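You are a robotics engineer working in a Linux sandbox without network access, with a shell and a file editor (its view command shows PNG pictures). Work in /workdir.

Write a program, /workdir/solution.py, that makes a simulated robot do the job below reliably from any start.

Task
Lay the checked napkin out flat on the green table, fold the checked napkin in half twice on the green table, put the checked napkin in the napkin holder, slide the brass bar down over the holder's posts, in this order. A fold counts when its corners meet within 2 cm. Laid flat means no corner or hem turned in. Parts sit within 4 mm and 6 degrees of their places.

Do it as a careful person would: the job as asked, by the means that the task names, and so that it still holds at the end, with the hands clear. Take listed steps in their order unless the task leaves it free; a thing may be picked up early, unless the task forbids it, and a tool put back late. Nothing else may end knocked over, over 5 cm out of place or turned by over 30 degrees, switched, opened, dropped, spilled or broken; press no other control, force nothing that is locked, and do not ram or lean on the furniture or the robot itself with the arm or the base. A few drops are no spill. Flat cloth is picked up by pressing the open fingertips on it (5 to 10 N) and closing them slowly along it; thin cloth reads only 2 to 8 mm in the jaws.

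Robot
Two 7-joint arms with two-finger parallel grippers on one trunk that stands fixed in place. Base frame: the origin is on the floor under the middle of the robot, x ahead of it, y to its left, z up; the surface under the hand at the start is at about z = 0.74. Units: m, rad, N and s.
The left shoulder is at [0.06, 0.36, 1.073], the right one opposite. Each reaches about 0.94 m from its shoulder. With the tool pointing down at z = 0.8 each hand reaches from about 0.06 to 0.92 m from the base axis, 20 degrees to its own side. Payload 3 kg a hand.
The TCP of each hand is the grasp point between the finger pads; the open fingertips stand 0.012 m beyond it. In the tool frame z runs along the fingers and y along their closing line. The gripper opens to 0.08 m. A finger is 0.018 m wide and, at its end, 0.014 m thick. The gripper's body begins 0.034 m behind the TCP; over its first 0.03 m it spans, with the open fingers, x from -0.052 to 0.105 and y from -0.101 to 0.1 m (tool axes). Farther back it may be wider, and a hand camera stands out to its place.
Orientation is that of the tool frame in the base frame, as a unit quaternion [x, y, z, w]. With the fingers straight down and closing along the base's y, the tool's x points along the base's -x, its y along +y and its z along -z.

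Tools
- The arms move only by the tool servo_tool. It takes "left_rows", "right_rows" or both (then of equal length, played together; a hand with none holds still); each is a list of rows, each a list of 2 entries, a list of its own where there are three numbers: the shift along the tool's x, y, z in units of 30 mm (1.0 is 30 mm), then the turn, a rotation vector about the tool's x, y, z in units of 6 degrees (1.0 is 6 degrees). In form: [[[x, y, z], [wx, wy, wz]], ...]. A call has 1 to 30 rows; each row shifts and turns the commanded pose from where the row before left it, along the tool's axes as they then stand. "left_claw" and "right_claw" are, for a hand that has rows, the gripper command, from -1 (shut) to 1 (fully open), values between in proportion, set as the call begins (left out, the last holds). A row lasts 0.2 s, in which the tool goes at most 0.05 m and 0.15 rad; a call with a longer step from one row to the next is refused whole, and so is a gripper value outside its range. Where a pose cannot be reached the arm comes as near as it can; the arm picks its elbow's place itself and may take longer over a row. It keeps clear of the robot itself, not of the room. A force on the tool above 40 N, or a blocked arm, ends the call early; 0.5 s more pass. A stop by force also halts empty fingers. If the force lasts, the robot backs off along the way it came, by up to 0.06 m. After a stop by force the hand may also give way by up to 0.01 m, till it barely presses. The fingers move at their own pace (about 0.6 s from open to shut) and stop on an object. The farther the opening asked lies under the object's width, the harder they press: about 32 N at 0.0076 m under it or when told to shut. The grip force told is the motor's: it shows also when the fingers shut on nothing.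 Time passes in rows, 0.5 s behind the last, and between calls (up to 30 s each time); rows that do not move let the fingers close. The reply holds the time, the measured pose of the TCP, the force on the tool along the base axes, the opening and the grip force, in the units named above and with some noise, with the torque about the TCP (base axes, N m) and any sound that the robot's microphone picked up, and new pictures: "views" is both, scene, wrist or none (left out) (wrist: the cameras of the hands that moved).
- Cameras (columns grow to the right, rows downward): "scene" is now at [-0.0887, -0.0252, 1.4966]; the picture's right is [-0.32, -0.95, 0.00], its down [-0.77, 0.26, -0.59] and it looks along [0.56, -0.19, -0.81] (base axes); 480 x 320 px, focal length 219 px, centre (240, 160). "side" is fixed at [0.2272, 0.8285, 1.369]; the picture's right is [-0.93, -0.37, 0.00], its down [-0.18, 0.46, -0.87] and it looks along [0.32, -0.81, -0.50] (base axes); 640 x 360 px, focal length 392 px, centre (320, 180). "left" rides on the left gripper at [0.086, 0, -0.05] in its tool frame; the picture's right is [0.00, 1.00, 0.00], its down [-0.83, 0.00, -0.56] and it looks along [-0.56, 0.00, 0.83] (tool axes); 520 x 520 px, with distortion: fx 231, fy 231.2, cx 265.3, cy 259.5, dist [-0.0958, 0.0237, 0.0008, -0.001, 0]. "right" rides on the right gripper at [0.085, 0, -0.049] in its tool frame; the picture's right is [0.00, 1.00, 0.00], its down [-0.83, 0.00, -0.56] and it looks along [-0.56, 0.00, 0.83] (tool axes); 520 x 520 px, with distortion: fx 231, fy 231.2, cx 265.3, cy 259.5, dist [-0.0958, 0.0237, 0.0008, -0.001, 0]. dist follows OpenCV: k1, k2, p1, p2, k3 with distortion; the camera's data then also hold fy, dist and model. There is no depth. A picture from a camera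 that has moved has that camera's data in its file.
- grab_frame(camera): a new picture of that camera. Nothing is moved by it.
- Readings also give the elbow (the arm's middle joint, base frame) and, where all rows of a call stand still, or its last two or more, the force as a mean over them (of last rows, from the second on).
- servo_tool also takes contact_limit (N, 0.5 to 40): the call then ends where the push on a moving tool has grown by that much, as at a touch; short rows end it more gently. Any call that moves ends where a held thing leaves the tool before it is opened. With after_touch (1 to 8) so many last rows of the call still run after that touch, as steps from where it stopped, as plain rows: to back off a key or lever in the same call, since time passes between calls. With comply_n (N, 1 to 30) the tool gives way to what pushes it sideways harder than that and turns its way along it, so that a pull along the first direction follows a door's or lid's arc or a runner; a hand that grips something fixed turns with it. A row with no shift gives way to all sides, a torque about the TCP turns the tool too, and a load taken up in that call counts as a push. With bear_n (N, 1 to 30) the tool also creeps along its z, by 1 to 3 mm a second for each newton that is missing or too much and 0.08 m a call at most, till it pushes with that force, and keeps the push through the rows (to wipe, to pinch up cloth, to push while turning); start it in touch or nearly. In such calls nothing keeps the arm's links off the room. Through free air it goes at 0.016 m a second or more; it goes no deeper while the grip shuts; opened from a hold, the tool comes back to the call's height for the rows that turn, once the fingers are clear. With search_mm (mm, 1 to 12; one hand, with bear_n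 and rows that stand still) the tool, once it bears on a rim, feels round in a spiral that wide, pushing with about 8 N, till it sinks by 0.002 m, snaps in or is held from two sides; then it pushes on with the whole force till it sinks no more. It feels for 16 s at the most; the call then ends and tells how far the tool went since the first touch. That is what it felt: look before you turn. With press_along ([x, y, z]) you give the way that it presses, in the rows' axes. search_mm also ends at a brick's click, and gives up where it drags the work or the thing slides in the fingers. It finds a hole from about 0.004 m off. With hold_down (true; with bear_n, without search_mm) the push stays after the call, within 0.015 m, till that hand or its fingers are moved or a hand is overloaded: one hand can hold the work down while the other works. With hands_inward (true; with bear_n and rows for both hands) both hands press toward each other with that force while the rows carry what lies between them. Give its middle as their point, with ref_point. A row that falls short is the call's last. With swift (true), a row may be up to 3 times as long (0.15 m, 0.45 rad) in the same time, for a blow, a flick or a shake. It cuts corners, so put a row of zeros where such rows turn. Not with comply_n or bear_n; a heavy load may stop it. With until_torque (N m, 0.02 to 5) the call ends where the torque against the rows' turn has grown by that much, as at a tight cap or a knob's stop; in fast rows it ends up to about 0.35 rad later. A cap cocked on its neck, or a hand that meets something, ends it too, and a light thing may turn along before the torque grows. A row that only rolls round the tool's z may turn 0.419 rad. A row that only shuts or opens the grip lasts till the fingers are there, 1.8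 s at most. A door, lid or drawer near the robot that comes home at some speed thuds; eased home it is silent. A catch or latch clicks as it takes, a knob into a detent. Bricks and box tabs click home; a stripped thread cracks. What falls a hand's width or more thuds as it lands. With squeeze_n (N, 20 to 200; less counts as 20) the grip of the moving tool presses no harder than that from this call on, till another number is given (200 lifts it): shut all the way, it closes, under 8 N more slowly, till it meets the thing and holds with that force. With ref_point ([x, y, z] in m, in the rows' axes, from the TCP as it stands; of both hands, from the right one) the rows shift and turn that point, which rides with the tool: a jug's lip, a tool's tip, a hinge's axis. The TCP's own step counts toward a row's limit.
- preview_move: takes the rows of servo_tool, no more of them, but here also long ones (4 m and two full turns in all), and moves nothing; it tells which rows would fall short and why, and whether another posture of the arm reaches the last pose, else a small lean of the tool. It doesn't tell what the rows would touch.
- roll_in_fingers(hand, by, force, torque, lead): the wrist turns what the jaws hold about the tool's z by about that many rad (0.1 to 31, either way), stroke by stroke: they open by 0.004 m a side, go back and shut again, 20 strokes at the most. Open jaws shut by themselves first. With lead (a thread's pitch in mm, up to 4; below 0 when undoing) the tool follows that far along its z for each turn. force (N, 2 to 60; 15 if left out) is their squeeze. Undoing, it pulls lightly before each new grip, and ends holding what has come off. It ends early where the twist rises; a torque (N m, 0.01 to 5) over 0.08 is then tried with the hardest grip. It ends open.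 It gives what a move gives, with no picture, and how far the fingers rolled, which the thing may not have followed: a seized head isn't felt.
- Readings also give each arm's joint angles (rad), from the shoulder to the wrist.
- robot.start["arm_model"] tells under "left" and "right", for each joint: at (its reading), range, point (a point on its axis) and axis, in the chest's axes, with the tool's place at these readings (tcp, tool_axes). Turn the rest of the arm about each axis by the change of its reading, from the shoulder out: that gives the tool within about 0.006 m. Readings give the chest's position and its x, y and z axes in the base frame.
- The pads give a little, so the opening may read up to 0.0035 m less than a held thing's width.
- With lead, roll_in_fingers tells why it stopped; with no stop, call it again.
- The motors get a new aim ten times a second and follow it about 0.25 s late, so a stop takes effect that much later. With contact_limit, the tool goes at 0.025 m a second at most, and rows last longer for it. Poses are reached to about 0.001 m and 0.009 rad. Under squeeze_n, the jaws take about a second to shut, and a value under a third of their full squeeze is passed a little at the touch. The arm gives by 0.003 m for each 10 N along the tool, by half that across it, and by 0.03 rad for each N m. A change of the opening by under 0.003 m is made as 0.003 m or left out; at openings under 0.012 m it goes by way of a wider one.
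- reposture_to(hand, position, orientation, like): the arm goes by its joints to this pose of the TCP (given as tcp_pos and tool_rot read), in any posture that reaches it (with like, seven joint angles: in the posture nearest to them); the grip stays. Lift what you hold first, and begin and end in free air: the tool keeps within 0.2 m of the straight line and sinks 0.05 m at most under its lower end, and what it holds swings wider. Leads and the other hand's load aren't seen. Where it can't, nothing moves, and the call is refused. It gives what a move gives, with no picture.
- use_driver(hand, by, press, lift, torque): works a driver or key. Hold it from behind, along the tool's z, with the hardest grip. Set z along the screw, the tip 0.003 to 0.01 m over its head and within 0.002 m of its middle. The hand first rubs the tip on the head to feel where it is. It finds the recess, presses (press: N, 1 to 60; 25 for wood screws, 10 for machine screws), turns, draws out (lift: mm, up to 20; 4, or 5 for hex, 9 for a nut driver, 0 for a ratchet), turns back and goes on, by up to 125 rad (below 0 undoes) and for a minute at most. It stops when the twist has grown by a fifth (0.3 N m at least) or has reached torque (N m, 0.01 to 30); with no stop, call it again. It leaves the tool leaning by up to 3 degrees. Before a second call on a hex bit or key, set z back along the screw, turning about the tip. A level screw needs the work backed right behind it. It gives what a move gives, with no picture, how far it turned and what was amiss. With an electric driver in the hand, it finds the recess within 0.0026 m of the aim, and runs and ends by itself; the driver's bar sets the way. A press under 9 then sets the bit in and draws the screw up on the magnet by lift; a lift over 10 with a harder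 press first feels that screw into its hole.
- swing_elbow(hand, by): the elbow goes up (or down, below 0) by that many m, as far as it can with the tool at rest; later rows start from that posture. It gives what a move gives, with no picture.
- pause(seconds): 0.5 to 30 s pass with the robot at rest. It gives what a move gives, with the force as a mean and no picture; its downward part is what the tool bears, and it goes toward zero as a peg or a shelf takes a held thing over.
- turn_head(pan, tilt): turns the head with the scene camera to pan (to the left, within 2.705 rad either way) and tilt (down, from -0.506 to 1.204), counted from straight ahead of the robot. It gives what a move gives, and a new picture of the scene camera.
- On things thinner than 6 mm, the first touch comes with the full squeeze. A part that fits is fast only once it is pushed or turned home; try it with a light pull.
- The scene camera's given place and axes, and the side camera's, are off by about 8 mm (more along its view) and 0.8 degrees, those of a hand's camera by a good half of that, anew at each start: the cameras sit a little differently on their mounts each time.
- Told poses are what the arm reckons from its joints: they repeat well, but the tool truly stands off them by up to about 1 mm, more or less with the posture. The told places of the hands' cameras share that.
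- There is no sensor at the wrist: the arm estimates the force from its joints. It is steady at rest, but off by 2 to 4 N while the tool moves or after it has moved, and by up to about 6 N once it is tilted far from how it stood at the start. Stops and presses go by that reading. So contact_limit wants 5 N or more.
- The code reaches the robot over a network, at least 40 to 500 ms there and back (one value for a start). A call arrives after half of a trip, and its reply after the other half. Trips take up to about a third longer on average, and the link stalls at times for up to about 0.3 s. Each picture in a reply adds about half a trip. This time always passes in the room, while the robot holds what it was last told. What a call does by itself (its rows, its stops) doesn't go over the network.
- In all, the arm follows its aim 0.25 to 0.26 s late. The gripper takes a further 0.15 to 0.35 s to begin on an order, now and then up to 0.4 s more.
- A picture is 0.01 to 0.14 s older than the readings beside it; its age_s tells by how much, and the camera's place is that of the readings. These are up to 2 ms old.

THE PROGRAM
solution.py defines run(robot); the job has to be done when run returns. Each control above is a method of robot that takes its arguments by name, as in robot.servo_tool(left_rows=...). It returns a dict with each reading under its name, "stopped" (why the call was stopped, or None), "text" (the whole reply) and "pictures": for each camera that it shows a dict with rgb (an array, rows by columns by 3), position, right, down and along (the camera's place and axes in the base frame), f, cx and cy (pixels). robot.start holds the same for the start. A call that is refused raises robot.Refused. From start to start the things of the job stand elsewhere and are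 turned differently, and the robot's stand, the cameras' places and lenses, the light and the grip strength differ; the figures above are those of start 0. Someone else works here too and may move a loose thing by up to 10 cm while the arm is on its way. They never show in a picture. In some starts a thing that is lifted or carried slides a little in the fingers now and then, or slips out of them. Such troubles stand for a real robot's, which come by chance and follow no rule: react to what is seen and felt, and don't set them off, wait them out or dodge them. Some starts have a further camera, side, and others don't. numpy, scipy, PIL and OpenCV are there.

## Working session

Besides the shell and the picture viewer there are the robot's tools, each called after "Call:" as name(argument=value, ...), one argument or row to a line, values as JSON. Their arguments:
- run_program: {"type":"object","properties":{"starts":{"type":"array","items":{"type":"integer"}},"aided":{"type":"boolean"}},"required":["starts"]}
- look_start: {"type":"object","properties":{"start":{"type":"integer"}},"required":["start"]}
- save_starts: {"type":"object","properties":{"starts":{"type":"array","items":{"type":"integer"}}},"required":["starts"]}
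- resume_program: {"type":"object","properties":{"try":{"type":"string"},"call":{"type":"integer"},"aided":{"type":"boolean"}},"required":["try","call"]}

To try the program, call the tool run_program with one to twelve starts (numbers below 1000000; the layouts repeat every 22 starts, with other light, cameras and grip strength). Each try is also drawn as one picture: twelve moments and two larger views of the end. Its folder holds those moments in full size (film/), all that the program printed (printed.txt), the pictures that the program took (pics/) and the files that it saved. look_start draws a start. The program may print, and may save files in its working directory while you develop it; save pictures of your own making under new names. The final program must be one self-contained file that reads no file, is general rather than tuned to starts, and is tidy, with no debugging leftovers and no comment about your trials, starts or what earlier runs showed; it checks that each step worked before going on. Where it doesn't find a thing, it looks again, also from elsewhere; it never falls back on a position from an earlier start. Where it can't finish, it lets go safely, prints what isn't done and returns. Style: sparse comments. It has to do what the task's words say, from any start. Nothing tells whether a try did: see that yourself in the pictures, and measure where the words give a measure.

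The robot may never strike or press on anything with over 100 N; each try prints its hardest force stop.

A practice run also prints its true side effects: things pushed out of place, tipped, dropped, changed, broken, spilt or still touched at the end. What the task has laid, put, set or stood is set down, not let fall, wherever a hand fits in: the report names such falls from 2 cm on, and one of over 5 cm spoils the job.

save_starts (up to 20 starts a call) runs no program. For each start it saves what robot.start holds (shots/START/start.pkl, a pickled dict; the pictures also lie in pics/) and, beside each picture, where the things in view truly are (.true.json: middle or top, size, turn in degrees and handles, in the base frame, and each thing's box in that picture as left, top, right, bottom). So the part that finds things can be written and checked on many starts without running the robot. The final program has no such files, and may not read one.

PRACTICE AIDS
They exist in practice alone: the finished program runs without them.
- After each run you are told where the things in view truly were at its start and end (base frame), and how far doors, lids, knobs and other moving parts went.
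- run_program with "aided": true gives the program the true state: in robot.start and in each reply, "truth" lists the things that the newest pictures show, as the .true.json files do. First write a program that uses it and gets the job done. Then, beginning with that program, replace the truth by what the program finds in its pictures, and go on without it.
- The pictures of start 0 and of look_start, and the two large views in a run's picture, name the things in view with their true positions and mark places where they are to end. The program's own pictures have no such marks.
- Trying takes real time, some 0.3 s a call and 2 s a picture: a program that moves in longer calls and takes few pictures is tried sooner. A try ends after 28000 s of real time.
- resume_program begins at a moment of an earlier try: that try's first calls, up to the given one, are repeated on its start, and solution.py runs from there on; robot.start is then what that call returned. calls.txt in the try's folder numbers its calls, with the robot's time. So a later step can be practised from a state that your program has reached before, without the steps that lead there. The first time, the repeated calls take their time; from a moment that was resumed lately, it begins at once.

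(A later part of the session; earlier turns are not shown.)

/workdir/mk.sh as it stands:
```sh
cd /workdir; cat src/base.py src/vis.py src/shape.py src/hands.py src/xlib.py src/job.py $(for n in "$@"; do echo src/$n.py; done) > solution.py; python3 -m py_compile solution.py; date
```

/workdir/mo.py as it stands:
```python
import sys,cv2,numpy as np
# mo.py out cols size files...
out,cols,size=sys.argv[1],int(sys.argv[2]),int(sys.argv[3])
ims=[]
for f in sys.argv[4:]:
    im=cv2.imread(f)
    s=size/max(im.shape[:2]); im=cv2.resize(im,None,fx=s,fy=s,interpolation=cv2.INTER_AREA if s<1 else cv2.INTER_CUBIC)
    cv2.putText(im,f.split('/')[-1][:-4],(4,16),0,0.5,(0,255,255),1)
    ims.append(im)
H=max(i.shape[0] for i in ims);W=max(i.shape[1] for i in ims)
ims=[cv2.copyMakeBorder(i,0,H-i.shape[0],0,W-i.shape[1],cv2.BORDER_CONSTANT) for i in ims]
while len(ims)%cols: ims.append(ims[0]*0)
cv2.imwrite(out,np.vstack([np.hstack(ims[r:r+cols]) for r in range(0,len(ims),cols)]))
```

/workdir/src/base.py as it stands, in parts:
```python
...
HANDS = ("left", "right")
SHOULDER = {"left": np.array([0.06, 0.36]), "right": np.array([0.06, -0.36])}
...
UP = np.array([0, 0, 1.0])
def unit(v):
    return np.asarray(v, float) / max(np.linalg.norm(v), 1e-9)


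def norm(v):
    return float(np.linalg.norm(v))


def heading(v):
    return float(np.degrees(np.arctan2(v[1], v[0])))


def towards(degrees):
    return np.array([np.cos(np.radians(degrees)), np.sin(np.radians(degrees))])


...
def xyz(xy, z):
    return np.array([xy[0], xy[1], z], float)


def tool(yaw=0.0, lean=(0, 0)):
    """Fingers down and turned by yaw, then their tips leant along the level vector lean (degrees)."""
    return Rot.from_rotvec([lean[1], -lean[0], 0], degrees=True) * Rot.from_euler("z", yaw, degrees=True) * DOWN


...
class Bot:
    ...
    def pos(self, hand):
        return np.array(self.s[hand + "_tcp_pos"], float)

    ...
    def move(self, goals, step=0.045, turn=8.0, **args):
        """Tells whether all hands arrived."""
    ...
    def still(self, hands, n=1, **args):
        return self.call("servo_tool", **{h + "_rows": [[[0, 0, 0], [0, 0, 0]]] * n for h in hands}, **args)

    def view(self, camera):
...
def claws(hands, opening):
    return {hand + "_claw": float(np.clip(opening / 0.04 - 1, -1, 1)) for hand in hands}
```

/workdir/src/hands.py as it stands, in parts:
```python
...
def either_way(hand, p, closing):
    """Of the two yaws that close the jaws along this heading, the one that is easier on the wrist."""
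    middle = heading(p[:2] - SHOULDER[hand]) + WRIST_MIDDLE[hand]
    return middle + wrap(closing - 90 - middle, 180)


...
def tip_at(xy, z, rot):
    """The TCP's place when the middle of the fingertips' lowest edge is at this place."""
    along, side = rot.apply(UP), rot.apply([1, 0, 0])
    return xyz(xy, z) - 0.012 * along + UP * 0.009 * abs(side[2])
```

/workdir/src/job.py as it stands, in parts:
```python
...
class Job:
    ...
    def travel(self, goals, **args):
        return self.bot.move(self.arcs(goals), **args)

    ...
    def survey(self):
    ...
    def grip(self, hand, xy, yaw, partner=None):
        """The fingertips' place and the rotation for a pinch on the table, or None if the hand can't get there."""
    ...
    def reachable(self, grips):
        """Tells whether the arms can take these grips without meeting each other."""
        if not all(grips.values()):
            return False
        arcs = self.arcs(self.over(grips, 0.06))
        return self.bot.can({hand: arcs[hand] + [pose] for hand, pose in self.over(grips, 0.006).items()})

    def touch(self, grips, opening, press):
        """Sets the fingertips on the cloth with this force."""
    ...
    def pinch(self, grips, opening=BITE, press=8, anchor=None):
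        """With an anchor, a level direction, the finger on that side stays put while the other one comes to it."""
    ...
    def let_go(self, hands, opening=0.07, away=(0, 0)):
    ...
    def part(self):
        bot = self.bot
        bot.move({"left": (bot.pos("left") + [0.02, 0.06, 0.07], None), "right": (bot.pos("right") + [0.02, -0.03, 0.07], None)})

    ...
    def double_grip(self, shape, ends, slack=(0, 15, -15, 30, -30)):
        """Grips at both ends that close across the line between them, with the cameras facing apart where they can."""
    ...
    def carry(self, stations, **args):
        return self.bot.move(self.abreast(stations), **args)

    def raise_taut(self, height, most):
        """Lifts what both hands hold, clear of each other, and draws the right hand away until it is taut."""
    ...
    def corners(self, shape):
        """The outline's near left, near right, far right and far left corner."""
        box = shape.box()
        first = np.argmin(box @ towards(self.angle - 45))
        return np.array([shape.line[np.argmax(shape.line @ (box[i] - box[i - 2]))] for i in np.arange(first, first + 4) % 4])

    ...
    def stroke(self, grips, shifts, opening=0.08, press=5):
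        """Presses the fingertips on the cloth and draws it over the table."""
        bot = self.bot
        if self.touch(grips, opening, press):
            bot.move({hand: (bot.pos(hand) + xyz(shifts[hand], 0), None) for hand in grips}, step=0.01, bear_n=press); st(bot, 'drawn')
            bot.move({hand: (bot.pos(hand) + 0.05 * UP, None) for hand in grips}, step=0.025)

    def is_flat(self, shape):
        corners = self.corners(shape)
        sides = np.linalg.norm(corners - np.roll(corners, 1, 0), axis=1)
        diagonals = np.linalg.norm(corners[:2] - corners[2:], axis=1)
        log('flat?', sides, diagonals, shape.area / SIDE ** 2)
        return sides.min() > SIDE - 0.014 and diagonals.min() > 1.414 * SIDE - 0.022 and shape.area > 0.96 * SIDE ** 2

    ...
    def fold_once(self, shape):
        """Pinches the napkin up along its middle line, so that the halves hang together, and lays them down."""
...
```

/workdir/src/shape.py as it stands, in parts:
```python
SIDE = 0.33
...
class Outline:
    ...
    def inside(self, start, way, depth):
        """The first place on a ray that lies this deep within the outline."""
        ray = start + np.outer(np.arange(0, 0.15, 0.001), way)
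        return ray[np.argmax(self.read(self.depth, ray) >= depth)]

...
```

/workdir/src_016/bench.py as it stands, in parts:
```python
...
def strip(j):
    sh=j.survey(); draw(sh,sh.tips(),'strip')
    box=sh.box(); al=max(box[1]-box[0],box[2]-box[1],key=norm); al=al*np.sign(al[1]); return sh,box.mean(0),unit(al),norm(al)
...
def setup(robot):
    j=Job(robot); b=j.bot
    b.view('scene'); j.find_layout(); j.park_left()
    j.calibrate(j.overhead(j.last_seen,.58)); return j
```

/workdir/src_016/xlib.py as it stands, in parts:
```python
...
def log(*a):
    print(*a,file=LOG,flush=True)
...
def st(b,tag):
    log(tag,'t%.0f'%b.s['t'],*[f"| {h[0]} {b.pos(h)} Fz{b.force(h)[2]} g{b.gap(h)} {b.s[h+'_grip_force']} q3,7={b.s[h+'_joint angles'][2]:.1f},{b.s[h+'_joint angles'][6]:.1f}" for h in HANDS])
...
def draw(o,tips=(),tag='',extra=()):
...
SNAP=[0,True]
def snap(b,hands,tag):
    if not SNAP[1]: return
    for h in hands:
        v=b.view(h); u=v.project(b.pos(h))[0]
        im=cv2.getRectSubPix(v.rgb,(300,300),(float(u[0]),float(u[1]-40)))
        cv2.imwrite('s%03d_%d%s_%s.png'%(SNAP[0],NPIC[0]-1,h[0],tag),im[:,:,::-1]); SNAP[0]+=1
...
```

```bash
cd /workdir && cp -r src src_021 && cat > src/e12.py <<'E'
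def nip(j,corner,inward,d,tilt,press,tag,lift=.05):
    b=j.bot; H=['right']; opening=d+.014
    xy=corner+(d-opening/2)*inward
    yaw=either_way('right',xy,heading(inward))
    rot=tool(yaw,tilt*inward)
    extra=np.sin(np.radians(tilt))*(opening/2+.014)
    j.travel({'right':(tip_at(xy,.79,rot),rot)},**claws(H,opening))
    b.move({'right':(tip_at(xy,.746+extra,rot),rot)},step=.015)
    b.still(H,5,bear_n=press); st(b,tag+' bear'); snap(b,H,tag+'bear')
    b.still(H,1,bear_n=press,**claws(H,0)); st(b,'shut'); snap(b,H,tag+'shut')
    p=b.pos('right')
    b.move({'right':(p+lift*UP+xyz(.01*inward,0),None)},step=.0125); st(b,'lift'); snap(b,H,tag+'lift')
    b.move({'right':(p+.008*UP-xyz(.012*inward,0),None)},step=.0125)
    b.still(H,1,**claws(H,.03)); b.move({'right':[(p+.012*UP-xyz(.04*inward,0),None),(p+.05*UP-xyz(.04*inward,0),None)]},step=.025); snap(b,H,tag+'free')
def run(robot):
    j=setup(robot); b=j.bot
    for trials in ([(.02,0,8),(.03,0,8),(.04,0,8)],[(.02,3,8),(.03,3,8),(.04,3,8)]):
        sh=j.survey(); draw(sh,[],'pre'); K=corners(b)[:,:2]; c=K.mean(0)
        order=np.argsort([-norm(k-SHOULDER['right']) for k in K])
        for i,(d,tilt,press) in zip(order,trials):
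            nip(j,K[i],unit(c-K[i]),d,tilt,press,'%d_%d_'%(d*1000,tilt))
    sh=j.survey(); draw(sh,[],'post')
E
sh mk.sh bench e12; grep -n "K call" runs/020_start2/log.txt | sed -n 8,9p
```

```text
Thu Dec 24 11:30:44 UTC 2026
71:     K call 116 real 444 [[0.66, -0.244, 0.741], [0.333, -0.303, 0.741], [0.431, -0.624, 0.741], [0.727, -0.574, 0.745]] 0.98 top 0.755 
87:     K call 149 real 616 [[0.615, -0.299, 0.741], [0.344, -0.331, 0.741], [0.417, -0.634, 0.741], [0.623, -0.632, 0.745]] 0.74 top 0.761 
```

Call:
resume_program(
  try="020_start2",
  call=116,
  aided=true,
)

```text
start 2: the program ran to its end; ended at 377 s after 84 calls; force stops 0; side effects: none; picture: runs/022_start2/film.png
truly, at the start (base frame, m): checked napkin middle [0.547, -0.731, 0.76], its own corners [[0.65, -0.701, 0.741], [0.567, -0.777, 0.741], [0.573, -0.781, 0.778], [0.492, -0.62, 0.741]], 26% lying open; green table top [0.596, -0.3, 0.74], turned -90.0 degrees; napkin holder top [0.442, -0.02, 0.756], turned -90.0 degrees; brass bar middle [0.277, -0.02, 0.757], turned -90.0 degrees; napkin holder middle [0.442, -0.02, 0.784], turned -90.0 degrees; slim maple board middle [0.405, -0.02, 0.745], turned -90.0 degrees
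truly, at the end (base frame, m): checked napkin middle [0.511, -0.475, 0.743], its own corners [[0.611, -0.271, 0.741], [0.348, -0.354, 0.741], [0.404, -0.669, 0.741], [0.701, -0.582, 0.754]], 89% lying open; green table top [0.596, -0.3, 0.74], turned -90.0 degrees; napkin holder top [0.442, -0.02, 0.756], turned -90.0 degrees; brass bar middle [0.277, -0.02, 0.757], turned -90.0 degrees; napkin holder middle [0.442, -0.02, 0.784], turned -90.0 degrees; slim maple board middle [0.405, -0.02, 0.745], turned -90.0 degrees
```

```bash
cd /workdir; cat runs/022_start2/log.txt | sed 's/| l [^|]*//' ; python3 mo.py v/a.png 8 230 runs/022_start2/s0*.png runs/022_start2/d0*.png
```

```text
CAL 0.989714 [-0.001  0.004 -0.   ]
     K call 8 real 427 [[0.615, -0.233, 0.741], [0.358, -0.324, 0.741], [0.438, -0.632, 0.741], [0.7, -0.555, 0.747]] 0.81 top 0.766 
     K call 8 real 427 [[0.615, -0.233, 0.741], [0.358, -0.324, 0.741], [0.438, -0.632, 0.741], [0.7, -0.555, 0.747]] 0.81 top 0.766 
20_0_ bear t275 | r [ 0.698 -0.553  0.753] Fz6.5 g0.0339 0.0 q3,7=0.4,-1.0
shut t277 | r [ 0.698 -0.552  0.754] Fz7.7 g0.0 32.8 q3,7=0.4,-1.0
lift t279 | r [ 0.689 -0.547  0.8  ] Fz0.8 g0.0 33.5 q3,7=0.4,-1.0
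30_0_ bear t292 | r [ 0.612 -0.241  0.754] Fz7.1 g0.0441 0.4 q3,7=0.3,0.9
shut t293 | r [ 0.612 -0.241  0.753] Fz7.3 g0.0 33.0 q3,7=0.3,0.9
lift t296 | r [ 0.608 -0.25   0.8  ] Fz0.7 g0.0 33.6 q3,7=0.3,0.8
40_0_ bear t308 | r [ 0.444 -0.621  0.753] Fz8.7 g0.0539 0.1 q3,7=0.1,-0.1
shut t311 | r [ 0.444 -0.621  0.753] Fz7.9 g0.0021 42.6 q3,7=0.1,-0.1
lift t313 | r [ 0.448 -0.611  0.8  ] Fz0.5 g0.0018 43.0 q3,7=0.1,-0.1
     K call 46 real 486 [[0.614, -0.258, 0.741], [0.359, -0.335, 0.741], [0.42, -0.654, 0.741], [0.706, -0.561, 0.745]] 0.86 top 0.764 
     K call 46 real 486 [[0.614, -0.258, 0.741], [0.359, -0.335, 0.741], [0.42, -0.654, 0.741], [0.706, -0.561, 0.745]] 0.86 top 0.764 
20_3_ bear t329 | r [ 0.703 -0.56   0.754] Fz6.3 g0.0339 0.1 q3,7=0.3,-1.1
shut t330 | r [ 0.704 -0.56   0.754] Fz6.4 g0.0014 43.7 q3,7=0.3,-1.1
lift t333 | r [ 0.694 -0.554  0.801] Fz1.4 g0.001 43.2 q3,7=0.4,-1.1
30_3_ bear t345 | r [ 0.611 -0.266  0.754] Fz5.2 g0.0441 0.1 q3,7=0.1,0.8
shut t347 | r [ 0.612 -0.266  0.754] Fz6.0 g0.0 33.5 q3,7=0.1,0.8
lift t350 | r [ 0.608 -0.274  0.802] Fz0.9 g0.0 33.2 q3,7=0.2,0.8
40_3_ bear t363 | r [ 0.426 -0.643  0.754] Fz6.7 g0.0539 0.0 q3,7=0.0,-0.3
shut t365 | r [ 0.426 -0.643  0.753] Fz5.9 g0.0021 43.1 q3,7=0.0,-0.3
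lift t367 | r [ 0.43  -0.634  0.801] Fz-0.1 g0.0021 42.5 q3,7=-0.0,-0.3
     K call 84 real 555 [[0.611, -0.271, 0.741], [0.348, -0.354, 0.741], [0.404, -0.669, 0.741], [0.701, -0.582, 0.754]] 0.89 top 0.762 
```

View /workdir/v/a.png

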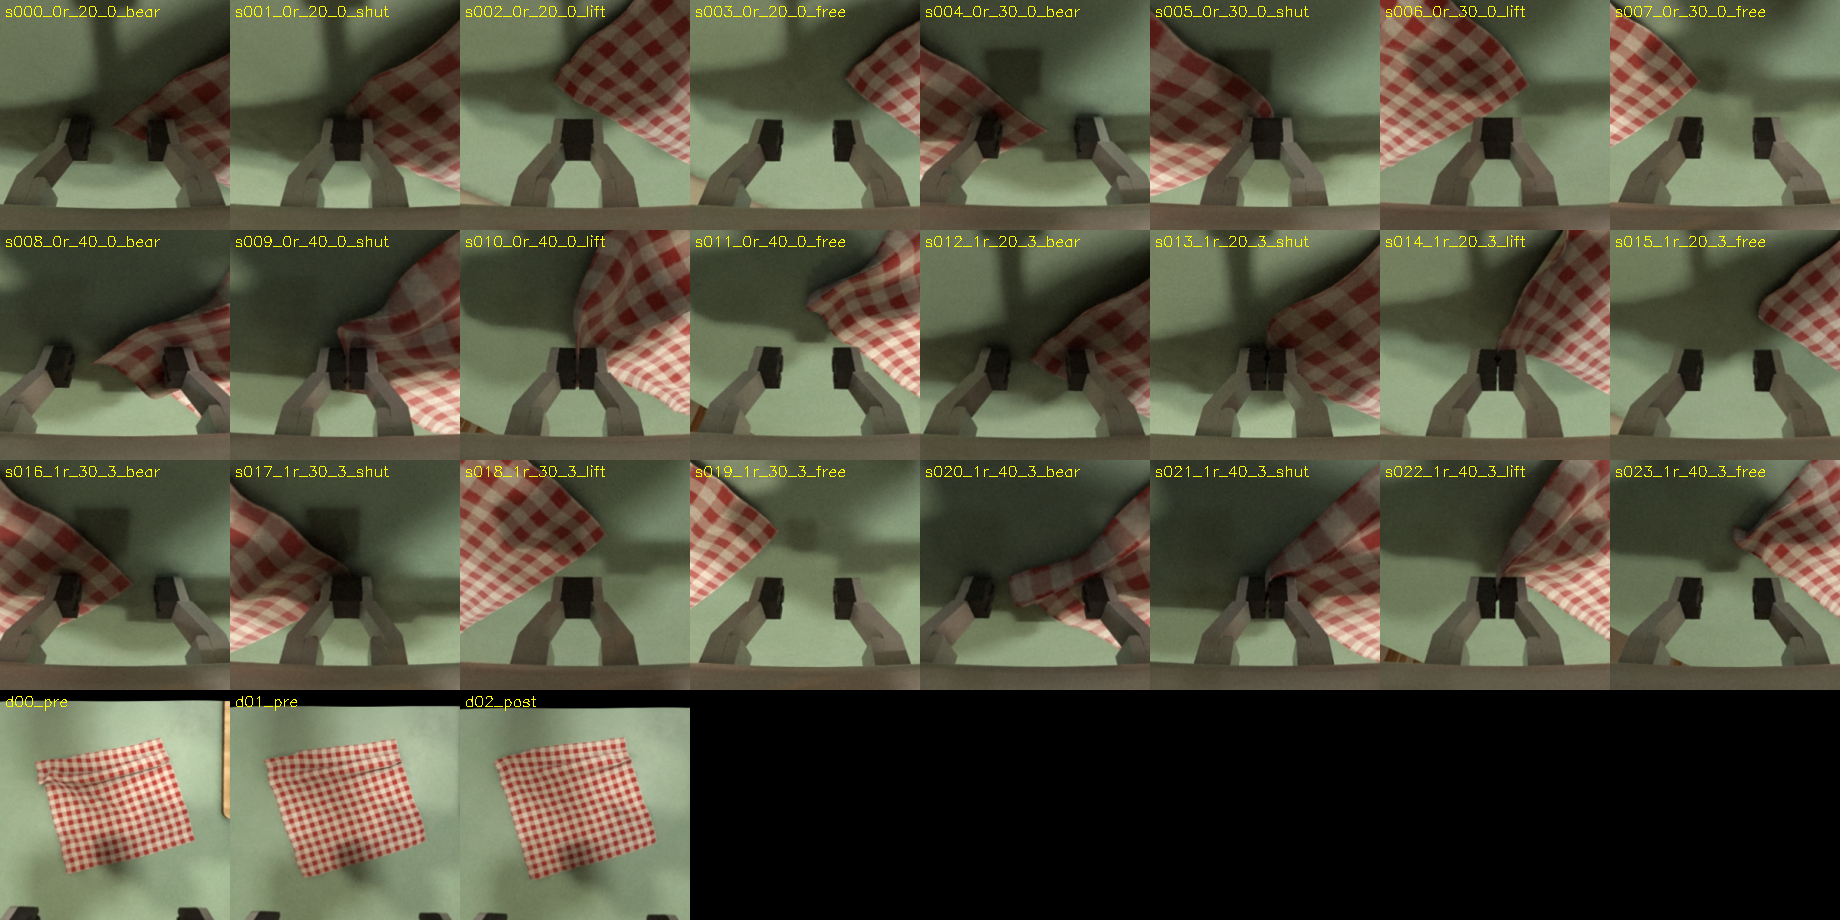

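```bash
cd /workdir && grep -n "grab_frame" runs/020_start2/calls.txt | awk -F: '{print $2 $3}' | cut -c1-70 | sed -n 1,400p | tail -n +8 | head -40 | tr '\n' ';'; echo; sed -n 112,135p runs/020_start2/calls.txt | cut -c1-110; grep '^P ' runs/019_start18/log.txt | awk '{s=($0 ~ /short/)?"X":"."; k=$2 $3 $4" lean"$(4)" "; print}' | python3 -c "
import sys,re,collections
d=collections.OrderedDict()
for l in sys.stdin:
    m=re.match(r'P (\[.*?\]) (\d+) (-?\d+) ([\d.]+) (.*)',l)
    d.setdefault((m[1],m[2]),collections.OrderedDict()).setdefault(m[3],[]).append('X' if 'short' in m[5] else '.')
for k,v in d.items(): print(k,{a:''.join(b) for a,b in v.items()})
"; grep -h -A4 "fold1\|bear" runs/021_start20/log.txt | tail -22 | cut -c1-220
```

```text
78 187.6 s grab_frame;85 197.7 s grab_frame;86 198.1 s grab_frame;95 219.7 s grab_frame;96 220.1 s grab_frame;98 222.7 s grab_frame;99 223.0 s grab_frame;101 225.0 s grab_frame;102 225.4 s grab_frame;104 227.9 s grab_frame;105 228.3 s grab_frame;108 231.4 s grab_frame;109 231.8 s grab_frame;113 241.5 s grab_frame;123 265.5 s grab_frame;129 275.2 s grab_frame;130 275.7 s grab_frame;139 297.6 s grab_frame;140 298.0 s grab_frame;142 300.4 s grab_frame;143 300.9 s grab_frame;145 303.4 s grab_frame;146 303.8 s grab_frame;148 306.3 s grab_frame;149 306.7 s grab_frame;152 310.5 s grab_frame;153 310.9 s grab_frame;157 320.6 s grab_frame;175 362.5 s grab_frame;194 405.8 s grab_frame;200 415.7 s grab_frame;201 416.1 s grab_frame;210 437.5 s grab_frame;211 437.9 s grab_frame;213 440.3 s grab_frame;214 440.7 s grab_frame;216 442.7 s grab_frame;217 443.1 s grab_frame;219 445.4 s grab_frame;220 445.8 s grab_frame;
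112 241.2 s servo_tool
113 241.5 s grab_frame
114 242.1 s preview_move
115 248.1 s servo_tool
116 249.6 s servo_tool
117 251.0 s servo_tool
118 252.6 s servo_tool
119 254.0 s servo_tool
120 255.5 s servo_tool
121 259.3 s servo_tool
122 265.3 s servo_tool
123 265.5 s grab_frame
124 266.1 s preview_move
125 270.9 s servo_tool
126 272.4 s servo_tool
127 273.8 s servo_tool
128 274.9 s servo_tool
129 275.2 s grab_frame
130 275.7 s grab_frame
131 281.6 s servo_tool
132 283.2 s servo_tool
133 285.4 s servo_tool
134 287.2 s servo_tool
135 288.2 s servo_tool
('[ 0.33 -0.3 ]', '0') {'-110': 'XXXX', '-90': '.....XX', '-70': '....XXX', '-55': '....X.X', '-40': '.....XX', '-25': '....XXX'}
('[ 0.33 -0.3 ]', '15') {'-110': '.XXX', '-90': '.......', '-70': '.......', '-55': '.......', '-40': '.......', '-25': '.......'}
('[ 0.45 -0.3 ]', '0') {'-150': 'XXXX', '-130': 'XXXXX.', '-110': '.......', '-90': '......X', '-70': '.....X.', '-55': '....X.X', '-40': '....XXX', '-25': '...XXXX'}
('[ 0.45 -0.3 ]', '15') {'-150': 'XXXX', '-130': '......', '-110': '.......', '-90': '.......', '-70': '.......', '-55': '.......', '-40': '.......', '-25': '.......'}
('[ 0.55 -0.26]', '0') {'-150': 'X.X...', '-130': '.......', '-110': '.......', '-90': '.......', '-70': '......X', '-55': '.....XX', '-40': '.......', '-25': 'X.....X'}
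('[ 0.55 -0.26]', '15') {'-150': 'XXX.XX', '-130': '.......', '-110': '.......', '-90': '.......', '-70': '.......', '-55': '.......', '-40': 'X......', '-25': 'XX.....'}
shut t392 | l [ 0.443 -0.3    0.755] Fz6.7 g0.002 44.2 q3,7=0.2,-0.2 | r [ 0.535 -0.579  0.755] Fz9.7 g0.0023 45.3 q3,7=0.1,-2.5
lift t394 | l [ 0.443 -0.3    0.781] Fz0.7 g0.002 44.9 q3,7=0.2,-0.2 | r [ 0.535 -0.579  0.781] Fz0.0 g0.0023 44.9 q3,7=0.1,-2.5
up t396 | l [ 0.493 -0.252  1.054] Fz1.4 g0.002 45.4 q3,7=0.3,-0.2 | r [ 0.594 -0.528  1.054] Fz-1.1 g0.0023 44.6 q3,7=0.1,-2.3
   !! 164 servo_tool 398.5 stopped in row 3 (right hand): the force on the tool changed by as much as was asked; the commanded pose now lies on the row's line, as far along as the tool got
--
bear t501 | l [ 0.378 -0.298  0.755] Fz6.6 g0.0597 0.1 q3,7=0.1,0.1 | r [ 0.506 -0.578  0.755] Fz6.7 g0.0597 0.3 q3,7=0.1,-2.7
shut t508 | l [ 0.379 -0.299  0.755] Fz7.1 g0.0017 44.6 q3,7=0.1,0.1 | r [ 0.507 -0.579  0.755] Fz8.2 g0.0023 20.6 q3,7=0.1,-2.7
lift t510 | l [ 0.379 -0.299  0.782] Fz-2.4 g0.0017 44.9 q3,7=0.2,0.1 | r [ 0.506 -0.578  0.781] Fz-0.2 g0.0023 21.3 q3,7=0.1,-2.7
up t512 | l [ 0.492 -0.25   0.933] Fz0.4 g0.0017 45.3 q3,7=0.3,-0.2 | r [ 0.599 -0.54   0.933] Fz1.0 g0.0023 20.7 q3,7=0.1,-2.4
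hang t515 | l [ 0.708 -0.198  0.925] Fz1.3 g0.0017 44.9 q3,7=0.4,-0.6 | r [ 0.814 -0.492  0.926] Fz0.1 g0.0023 20.8 q3,7=0.1,-2.2
--
bear t549 | l [0.461 0.079 1.01 ] Fz0.2 g0.0799 0.1 q3,7=0.3,-1.2 | r [ 0.63  -0.4    0.754] Fz15.7 g0.0601 0.1 q3,7=-0.0,-0.5
shut t555 | l [0.461 0.079 1.01 ] Fz0.3 g0.0799 0.0 q3,7=0.3,-1.2 | r [ 0.632 -0.401  0.754] Fz16.9 g0.0063 16.9 q3,7=-0.0,-0.5
lift t558 | l [0.461 0.079 1.01 ] Fz1.0 g0.0799 0.1 q3,7=0.3,-1.2 | r [ 0.629 -0.4    0.775] Fz-0.4 g0.0017 45.3 q3,7=-0.0,-0.5
hang t563 | l [0.461 0.079 1.01 ] Fz-0.1 g0.0799 0.0 q3,7=0.3,-1.2 | r [ 0.821 -0.42   0.931] Fz0.0 g0.0017 44.8 q3,7=0.1,-1.6
laid t568 | l [0.461 0.079 1.01 ] Fz0.0 g0.0799 0.0 q3,7=0.3,-1.2 | r [ 0.62  -0.42   0.757] Fz2.7 g0.0017 45.3 q3,7=0.1,-1.6
--
bear t591 | l [0.462 0.38  1.011] Fz0.5 g0.0799 0.0 q3,7=-0.1,-1.8 | r [ 0.635 -0.436  0.754] Fz10.5 g0.0597 0.0 q3,7=0.1,-1.7
shut t605 | l [0.462 0.38  1.011] Fz0.2 g0.0799 0.0 q3,7=-0.1,-1.8 | r [ 0.659 -0.432  0.754] Fz11.8 g0.003 9.9 q3,7=0.1,-1.7
lift t607 | l [0.462 0.38  1.011] Fz1.0 g0.0799 0.0 q3,7=-0.1,-1.8 | r [ 0.659 -0.433  0.779] Fz-1.6 g0.0026 9.0 q3,7=0.1,-1.7
hang t613 | l [0.462 0.38  1.011] Fz1.4 g0.0799 0.0 q3,7=-0.1,-1.8 | r [ 0.582 -0.021  1.031] Fz0.0 g0.0026 9.6 q3,7=0.5,-0.9
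laid t619 | l [0.462 0.38  1.011] Fz0.9 g0.0799 0.1 q3,7=-0.1,-1.8 | r [ 0.437 -0.018  0.777] Fz3.0 g0.0026 9.2 q3,7=0.3,-0.5
```

```bash
cd /workdir && cat > src/e13.py <<'E'
def K(b):
    b.view('scene'); return corners(b)
def trial(j,xy,closing,lean,press,tag,opening=.07):
    b=j.bot; H=['right']
    rot=tool(either_way('right',xy,closing),lean)
    k0=K(b)
    j.touch({'right':(xy,rot)},opening,press); st(b,tag+' bear'); snap(b,H,tag+'bear')
    b.still(H,1,**claws(H,0)); st(b,'shut'); snap(b,H,tag+'shut')
    k1=K(b); log('   moved',tag,((k1-k0)[:,:2]@towards(closing)*1000).round())
    b.still(H,1,**claws(H,opening)); b.move({'right':(b.pos('right')+.05*UP,None)},step=.025); snap(b,H,tag+'free')
    k2=K(b); log('   rest',tag,((k2-k0)[:,:2]@towards(closing)*1000).round())
def run(robot):
    j=setup(robot); b=j.bot
    sh=j.survey(); draw(sh,[],'pre')
    j.fold_once(sh)
    for press,lean,inset in ((10,15,.012),(20,15,.012),(30,15,.012),(30,0,.015),(12,20,.0)):
        sh,c,a,L=strip(j); k=corners(b)[:,:2]
        out=towards(heading(a)-90); e=k.mean(0)
        trial(j,e-inset*out,heading(a),-lean*out,press,'%d_%d_'%(press,lean))
    strip(j)
E
sh mk.sh bench e13
```

```text
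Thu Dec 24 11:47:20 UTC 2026
```

Call:
resume_program(
  try="020_start2",
  call=123,
  aided=true,
)

```text
start 2: the program ran to its end; ended at 438 s after 114 calls; force stops 1, the hardest at 40 N; side effects: none; picture: runs/023_start2/film.png
truly, at the start (base frame, m): checked napkin middle [0.547, -0.731, 0.76], its own corners [[0.65, -0.701, 0.741], [0.567, -0.777, 0.741], [0.573, -0.781, 0.778], [0.492, -0.62, 0.741]], 26% lying open; green table top [0.596, -0.3, 0.74], turned -90.0 degrees; napkin holder top [0.442, -0.02, 0.756], turned -90.0 degrees; brass bar middle [0.277, -0.02, 0.757], turned -90.0 degrees; napkin holder middle [0.442, -0.02, 0.784], turned -90.0 degrees; slim maple board middle [0.405, -0.02, 0.745], turned -90.0 degrees
truly, at the end (base frame, m): checked napkin middle [0.607, -0.38, 0.744], its own corners [[0.64, -0.226, 0.741], [0.626, -0.211, 0.741], [0.745, -0.45, 0.747], [0.733, -0.498, 0.745]], 46% lying open; green table top [0.596, -0.3, 0.74], turned -90.0 degrees; napkin holder top [0.442, -0.02, 0.756], turned -90.0 degrees; brass bar middle [0.277, -0.02, 0.757], turned -90.0 degrees; napkin holder middle [0.442, -0.02, 0.784], turned -90.0 degrees; slim maple board middle [0.405, -0.02, 0.745], turned -90.0 degrees
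```

```bash
cd /workdir; cat runs/023_start2/log.txt | sed 's/| l [^|]*//' | cut -c1-200; python3 mo.py v/a.png 9 210 runs/023_start2/s0*.png runs/023_start2/d0*.png
```

```text
CAL 0.9901552 [-0.001  0.004 -0.   ]
     K call 7 real 27 [[0.66, -0.244, 0.741], [0.333, -0.303, 0.741], [0.431, -0.624, 0.741], [0.727, -0.574, 0.745]] 0.98 top 0.755 
bear t290 | r [ 0.56  -0.586  0.755] Fz6.0 g0.0598 0.1 q3,7=0.1,-2.5
shut t297 | r [ 0.562 -0.584  0.757] Fz8.7 g0.0018 43.0 q3,7=0.1,-2.5
lift t298 | r [ 0.56  -0.586  0.784] Fz0.7 g0.0018 42.7 q3,7=0.1,-2.4
up t300 | r [ 0.571 -0.535  0.934] Fz1.4 g0.0018 42.7 q3,7=0.1,-2.4
hang t302 | r [ 0.787 -0.485  0.922] Fz1.6 g0.0018 42.6 q3,7=0.2,-2.2
     K call 29 real 94 [[0.602, -0.215, 0.742], [0.599, -0.201, 0.742], [0.729, -0.511, 0.749], [0.716, -0.529, 0.745]] 0.5 top 0.762 
     K call 29 real 94 [[0.602, -0.215, 0.742], [0.599, -0.201, 0.742], [0.729, -0.511, 0.749], [0.716, -0.529, 0.745]] 0.5 top 0.762 
     K call 30 real 94 [[0.602, -0.215, 0.742], [0.599, -0.201, 0.742], [0.729, -0.511, 0.749], [0.716, -0.529, 0.745]] 0.5 top 0.762 
10_15_ bear t327 | r [ 0.654 -0.367  0.756] Fz7.8 g0.07 0.0 q3,7=0.0,-0.3
shut t330 | r [ 0.654 -0.367  0.756] Fz5.6 g0.0101 39.3 q3,7=0.0,-0.3
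     K call 37 real 111 [[0.636, -0.235, 0.741], [0.621, -0.216, 0.742], [0.733, -0.489, 0.747], [0.724, -0.495, 0.746]] 0.46 top 0.764 
   moved 10_15_ [-31. -22.  19.  29.]
     K call 41 real 120 [[0.62, -0.22, 0.742], [0.603, -0.204, 0.742], [0.73, -0.505, 0.748], [0.721, -0.511, 0.746]] 0.48 top 0.764 
   rest 10_15_ [-11.  -4.   5.  15.]
     K call 43 real 122 [[0.62, -0.22, 0.742], [0.603, -0.204, 0.742], [0.73, -0.505, 0.748], [0.721, -0.511, 0.746]] 0.48 top 0.764 
     K call 43 real 122 [[0.62, -0.22, 0.742], [0.603, -0.204, 0.742], [0.73, -0.505, 0.748], [0.721, -0.511, 0.746]] 0.48 top 0.764 
     K call 44 real 122 [[0.62, -0.22, 0.742], [0.603, -0.204, 0.742], [0.73, -0.505, 0.748], [0.721, -0.511, 0.746]] 0.48 top 0.764 
20_15_ bear t349 | r [ 0.661 -0.363  0.756] Fz16.4 g0.0696 0.5 q3,7=0.0,-0.3
shut t355 | r [ 0.662 -0.362  0.755] Fz15.0 g0.0049 7.6 q3,7=0.0,-0.3
     K call 54 real 152 [[0.646, -0.237, 0.741], [0.632, -0.221, 0.741], [0.739, -0.47, 0.748], [0.731, -0.48, 0.744]] 0.44 top 0.768 
   moved 20_15_ [-25. -26.  29.  25.]
     K call 58 real 163 [[0.641, -0.238, 0.742], [0.629, -0.219, 0.742], [0.738, -0.476, 0.749], [0.729, -0.494, 0.746]] 0.45 top 0.763 
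   rest 20_15_ [-24. -23.  24.  13.]
     K call 60 real 166 [[0.641, -0.238, 0.742], [0.629, -0.219, 0.742], [0.738, -0.476, 0.749], [0.729, -0.494, 0.746]] 0.45 top 0.763 
     K call 60 real 166 [[0.641, -0.238, 0.742], [0.629, -0.219, 0.742], [0.738, -0.476, 0.749], [0.729, -0.494, 0.746]] 0.45 top 0.763 
     K call 61 real 166 [[0.641, -0.238, 0.742], [0.629, -0.219, 0.742], [0.738, -0.476, 0.749], [0.729, -0.494, 0.746]] 0.45 top 0.763 
30_15_ bear t376 | r [ 0.677 -0.36   0.754] Fz27.0 g0.07 0.0 q3,7=0.0,-0.3
   !! 70 servo_tool 377.6 stopped in row 1 (right hand): the force on the tool passed its limit at 40 N (the readings are from after the stop); the commanded pose is now the measured one
shut t378 | r [ 0.679 -0.36   0.754] Fz13.2 g0.0668 0.0 q3,7=0.0,-0.3
     K call 72 real 198 [[0.641, -0.235, 0.741], [0.628, -0.218, 0.741], [0.741, -0.471, 0.751], [0.732, -0.502, 0.745]] 0.46 top 0.76 
   moved 30_15_ [ 3.  1.  4. -9.]
     K call 76 real 204 [[0.641, -0.235, 0.741], [0.628, -0.218, 0.741], [0.741, -0.471, 0.75], [0.732, -0.502, 0.745]] 0.46 top 0.76 
   rest 30_15_ [ 3.  1.  4. -9.]
     K call 78 real 206 [[0.641, -0.235, 0.741], [0.628, -0.218, 0.741], [0.741, -0.471, 0.75], [0.732, -0.502, 0.745]] 0.46 top 0.76 
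     K call 78 real 206 [[0.641, -0.235, 0.741], [0.628, -0.218, 0.741], [0.741, -0.471, 0.75], [0.732, -0.502, 0.745]] 0.46 top 0.76 
     K call 79 real 207 [[0.641, -0.235, 0.741], [0.628, -0.218, 0.741], [0.741, -0.471, 0.75], [0.732, -0.502, 0.745]] 0.46 top 0.76 
30_0_ bear t399 | r [ 0.674 -0.362  0.754] Fz28.5 g0.07 0.1 q3,7=0.0,-0.4
shut t405 | r [ 0.676 -0.363  0.754] Fz25.1 g0.0066 8.5 q3,7=0.0,-0.4
     K call 91 real 238 [[0.669, -0.255, 0.741], [0.659, -0.24, 0.741], [0.744, -0.436, 0.743], [0.739, -0.47, 0.745]] 0.43 top 0.773 
   moved 30_0_ [-29. -32.  31.  27.]
     K call 95 real 259 [[0.64, -0.226, 0.741], [0.626, -0.211, 0.741], [0.745, -0.45, 0.747], [0.733, -0.498, 0.745]] 0.46 top 0.763 
   rest 30_0_ [ 9.  7. 18.  3.]
     K call 97 real 261 [[0.64, -0.226, 0.741], [0.626, -0.211, 0.741], [0.745, -0.45, 0.747], [0.733, -0.498, 0.745]] 0.46 top 0.763 
     K call 97 real 261 [[0.64, -0.226, 0.741], [0.626, -0.211, 0.741], [0.745, -0.45, 0.747], [0.733, -0.498, 0.745]] 0.46 top 0.763 
     K call 98 real 261 [[0.64, -0.226, 0.741], [0.626, -0.211, 0.741], [0.745, -0.45, 0.747], [0.733, -0.498, 0.745]] 0.46 top 0.763 
12_20_ bear t427 | r [ 0.689 -0.344  0.754] Fz11.2 g0.07 0.1 q3,7=0.0,-0.3
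shut t430 | r [ 0.691 -0.343  0.755] Fz10.2 g0.0 29.9 q3,7=0.0,-0.3
     K call 108 real 271 [[0.64, -0.226, 0.741], [0.626, -0.211, 0.741], [0.745, -0.45, 0.747], [0.733, -0.498, 0.745]] 0.46 top 0.763 
   moved 12_20_ [0. 0. 0. 0.]
     K call 112 real 275 [[0.64, -0.226, 0.741], [0.626, -0.211, 0.741], [0.745, -0.45, 0.747], [0.733, -0.498, 0.745]] 0.46 top 0.763 
   rest 12_20_ [0. 0. 0. 0.]
     K call 114 real 277 [[0.64, -0.226, 0.741], [0.626, -0.211, 0.741], [0.745, -0.45, 0.747], [0.733, -0.498, 0.745]] 0.46 top 0.763 
```

View /workdir/v/a.png

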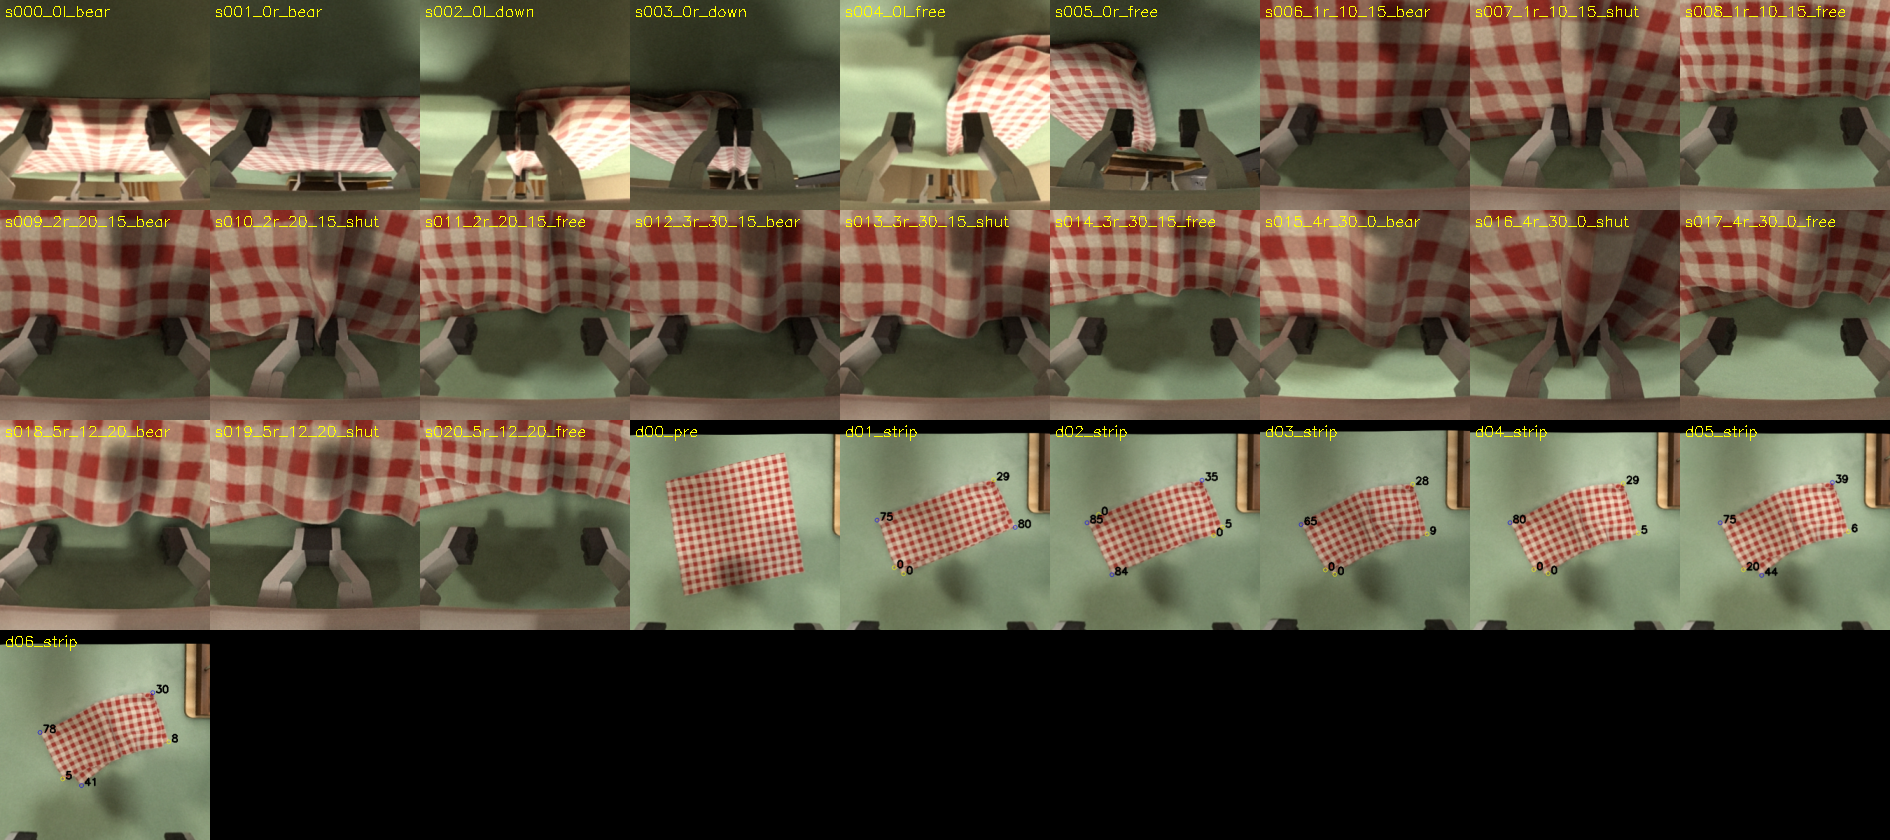

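```bash
cd /workdir && ls runs/023_start2/pics | head -20; python3 - <<'E'
import cv2,glob
fs=sorted(glob.glob('runs/023_start2/pics/*right.png'))
print(fs[:6])
a=cv2.imread('runs/023_start2/d00_pre.png')[50:330,50:330]; b=cv2.imread('runs/023_start2/d01_strip.png')[50:330,50:330]
import numpy as np
cv2.imwrite('v/a.png',np.hstack([cv2.resize(x,None,fx=3,fy=3,interpolation=cv2.INTER_CUBIC) for x in (a,b)]))
E
```

```text
155_right.json
155_right.png
156_scene.json
156_scene.png
158_right.json
158_right.png
160_right.json
160_right.png
163_right.json
163_right.png
169_left.json
169_left.png
170_right.json
170_right.png
177_left.json
177_left.png
178_right.json
178_right.png
181_left.json
181_left.png
['runs/023_start2/pics/155_right.png', 'runs/023_start2/pics/158_right.png', 'runs/023_start2/pics/160_right.png', 'runs/023_start2/pics/163_right.png', 'runs/023_start2/pics/170_right.png', 'runs/023_start2/pics/178_right.png']
```

View /workdir/v/a.png

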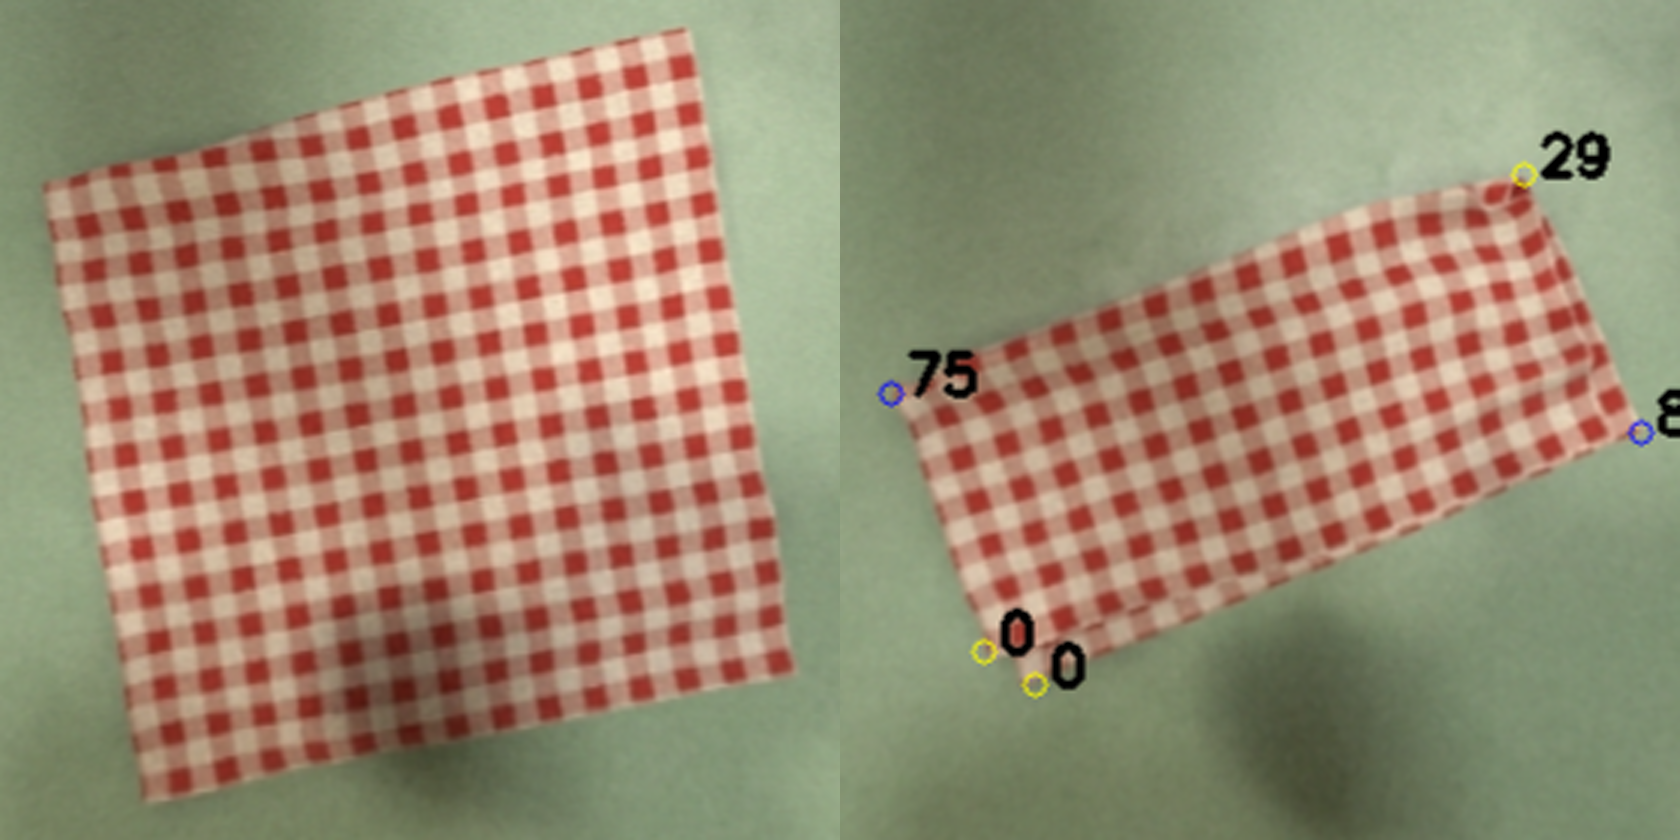

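```bash
cd /workdir && cat > src/e14.py <<'E'
def track(j):
    j.angle=30.; u,w=towards(30),towards(-60)
    c=j.holder+[.118,-.15]+.025*w
    j.near=c+u*(.305-.024*w[0]-c[0])/u[0]
    s=np.arange(.2,.6,.01); r=np.linalg.norm(j.near+.024*w+np.outer(s,u)-SHOULDER['left'],axis=1)
    j.span=min(s[r<.835].max(),.46); log('track',j.near,j.span)
def lay(j,sh,body,inset,rel):
    b=j.bot; u,w,across=towards(j.angle),towards(j.angle-90),j.angle-90
    log('=== LAY',body,inset,rel)
    c=j.corners(sh); a,e=(c[0],c[1]) if body>0 else (c[3],c[2])
    along=unit(e-a); inward=towards(heading(along)+90)*body
    grips=j.double_grip(sh,[a+.024*along+inset*inward,e-.024*along+inset*inward])
    if not j.reachable(grips): log('no grips',grips,a,e); return False
    if not j.pinch(grips): return False
    j.raise_taut(.3,.32)
    T=j.span; zend={1:.005,2:.012,3:.03}[rel]
    way=((0,.3),(.025,.265),(.22,.075),(.3,.04),(T-.03,.025),(T,zend))
    stations=[(j.near+.024*w+(T-s if body>0 else s)*u,z,across) for s,z in way]
    log('ok',j.carry(stations[:1],step=.035)); st(b,'hang')
    log('ok',j.carry(stations[1:],step=.025)); st(b,'laid')
    fwd=xyz(-body*u,0)
    if rel==1: j.let_go(HANDS,away=-body*u)
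    else:
        b.still(HANDS,1,**claws(HANDS,.02 if rel==2 else .05)); snap(b,HANDS,'open')
        b.move({h:[(b.pos(h)+.03*fwd+.01*UP,None),(b.pos(h)+.035*fwd+.05*UP,None)] for h in HANDS},step=.02); snap(b,HANDS,'free'); j.part()
    j.last_seen=j.near+SIDE/2*w+(.15 if body>0 else T-.15)*u
    return True
def drag(j,sh,body,d):
    c=j.corners(sh); a,e=(c[3],c[2]) if body>0 else (c[0],c[1])
    out=towards(heading(e-a)+90)*body; xy=sh.inside((a+e)/2+.03*out,-out,.016)
    g=j.grip('right',xy,either_way('right',xy,heading(e-a)))
    j.stroke({'right':g},{'right':d*out}); j.last_seen=sh.centre+.8*d*out
def see(j,tag):
    sh=j.survey(); j.is_flat(sh); draw(sh,[],tag); return sh
def run(robot):
    j=setup(robot); b=j.bot; track(j); SNAP[1]=False
    sh=see(j,'pre'); body=-1
    for inset,rel in ((.04,1),(.04,1),(.04,2),(.04,2),(.04,3),(.04,3)):
        if lay(j,sh,body,inset,rel):
            sh=see(j,'lay%d'%rel); drag(j,sh,body,.13)
        sh=see(j,'drag'); body=-body
E
sh mk.sh bench e14
```

```text
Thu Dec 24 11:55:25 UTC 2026
```

Call:
resume_program(
  try="020_start2",
  call=123,
  aided=true,
)

```text
start 2: the program ran to its end; ended at 600 s after 144 calls; force stops 0; side effects: none; picture: runs/024_start2/film.png
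truly, at the start (base frame, m): checked napkin middle [0.547, -0.731, 0.76], its own corners [[0.65, -0.701, 0.741], [0.567, -0.777, 0.741], [0.573, -0.781, 0.778], [0.492, -0.62, 0.741]], 26% lying open; green table top [0.596, -0.3, 0.74], turned -90.0 degrees; napkin holder top [0.442, -0.02, 0.756], turned -90.0 degrees; brass bar middle [0.277, -0.02, 0.757], turned -90.0 degrees; napkin holder middle [0.442, -0.02, 0.784], turned -90.0 degrees; slim maple board middle [0.405, -0.02, 0.745], turned -90.0 degrees
truly, at the end (base frame, m): checked napkin middle [0.562, -0.38, 0.742], its own corners [[0.566, -0.201, 0.741], [0.341, -0.326, 0.741], [0.509, -0.603, 0.741], [0.731, -0.458, 0.741]], 90% lying open; green table top [0.596, -0.3, 0.74], turned -90.0 degrees; napkin holder top [0.442, -0.02, 0.756], turned -90.0 degrees; brass bar middle [0.277, -0.02, 0.757], turned -90.0 degrees; napkin holder middle [0.442, -0.02, 0.784], turned -90.0 degrees; slim maple board middle [0.405, -0.02, 0.745], turned -90.0 degrees
```

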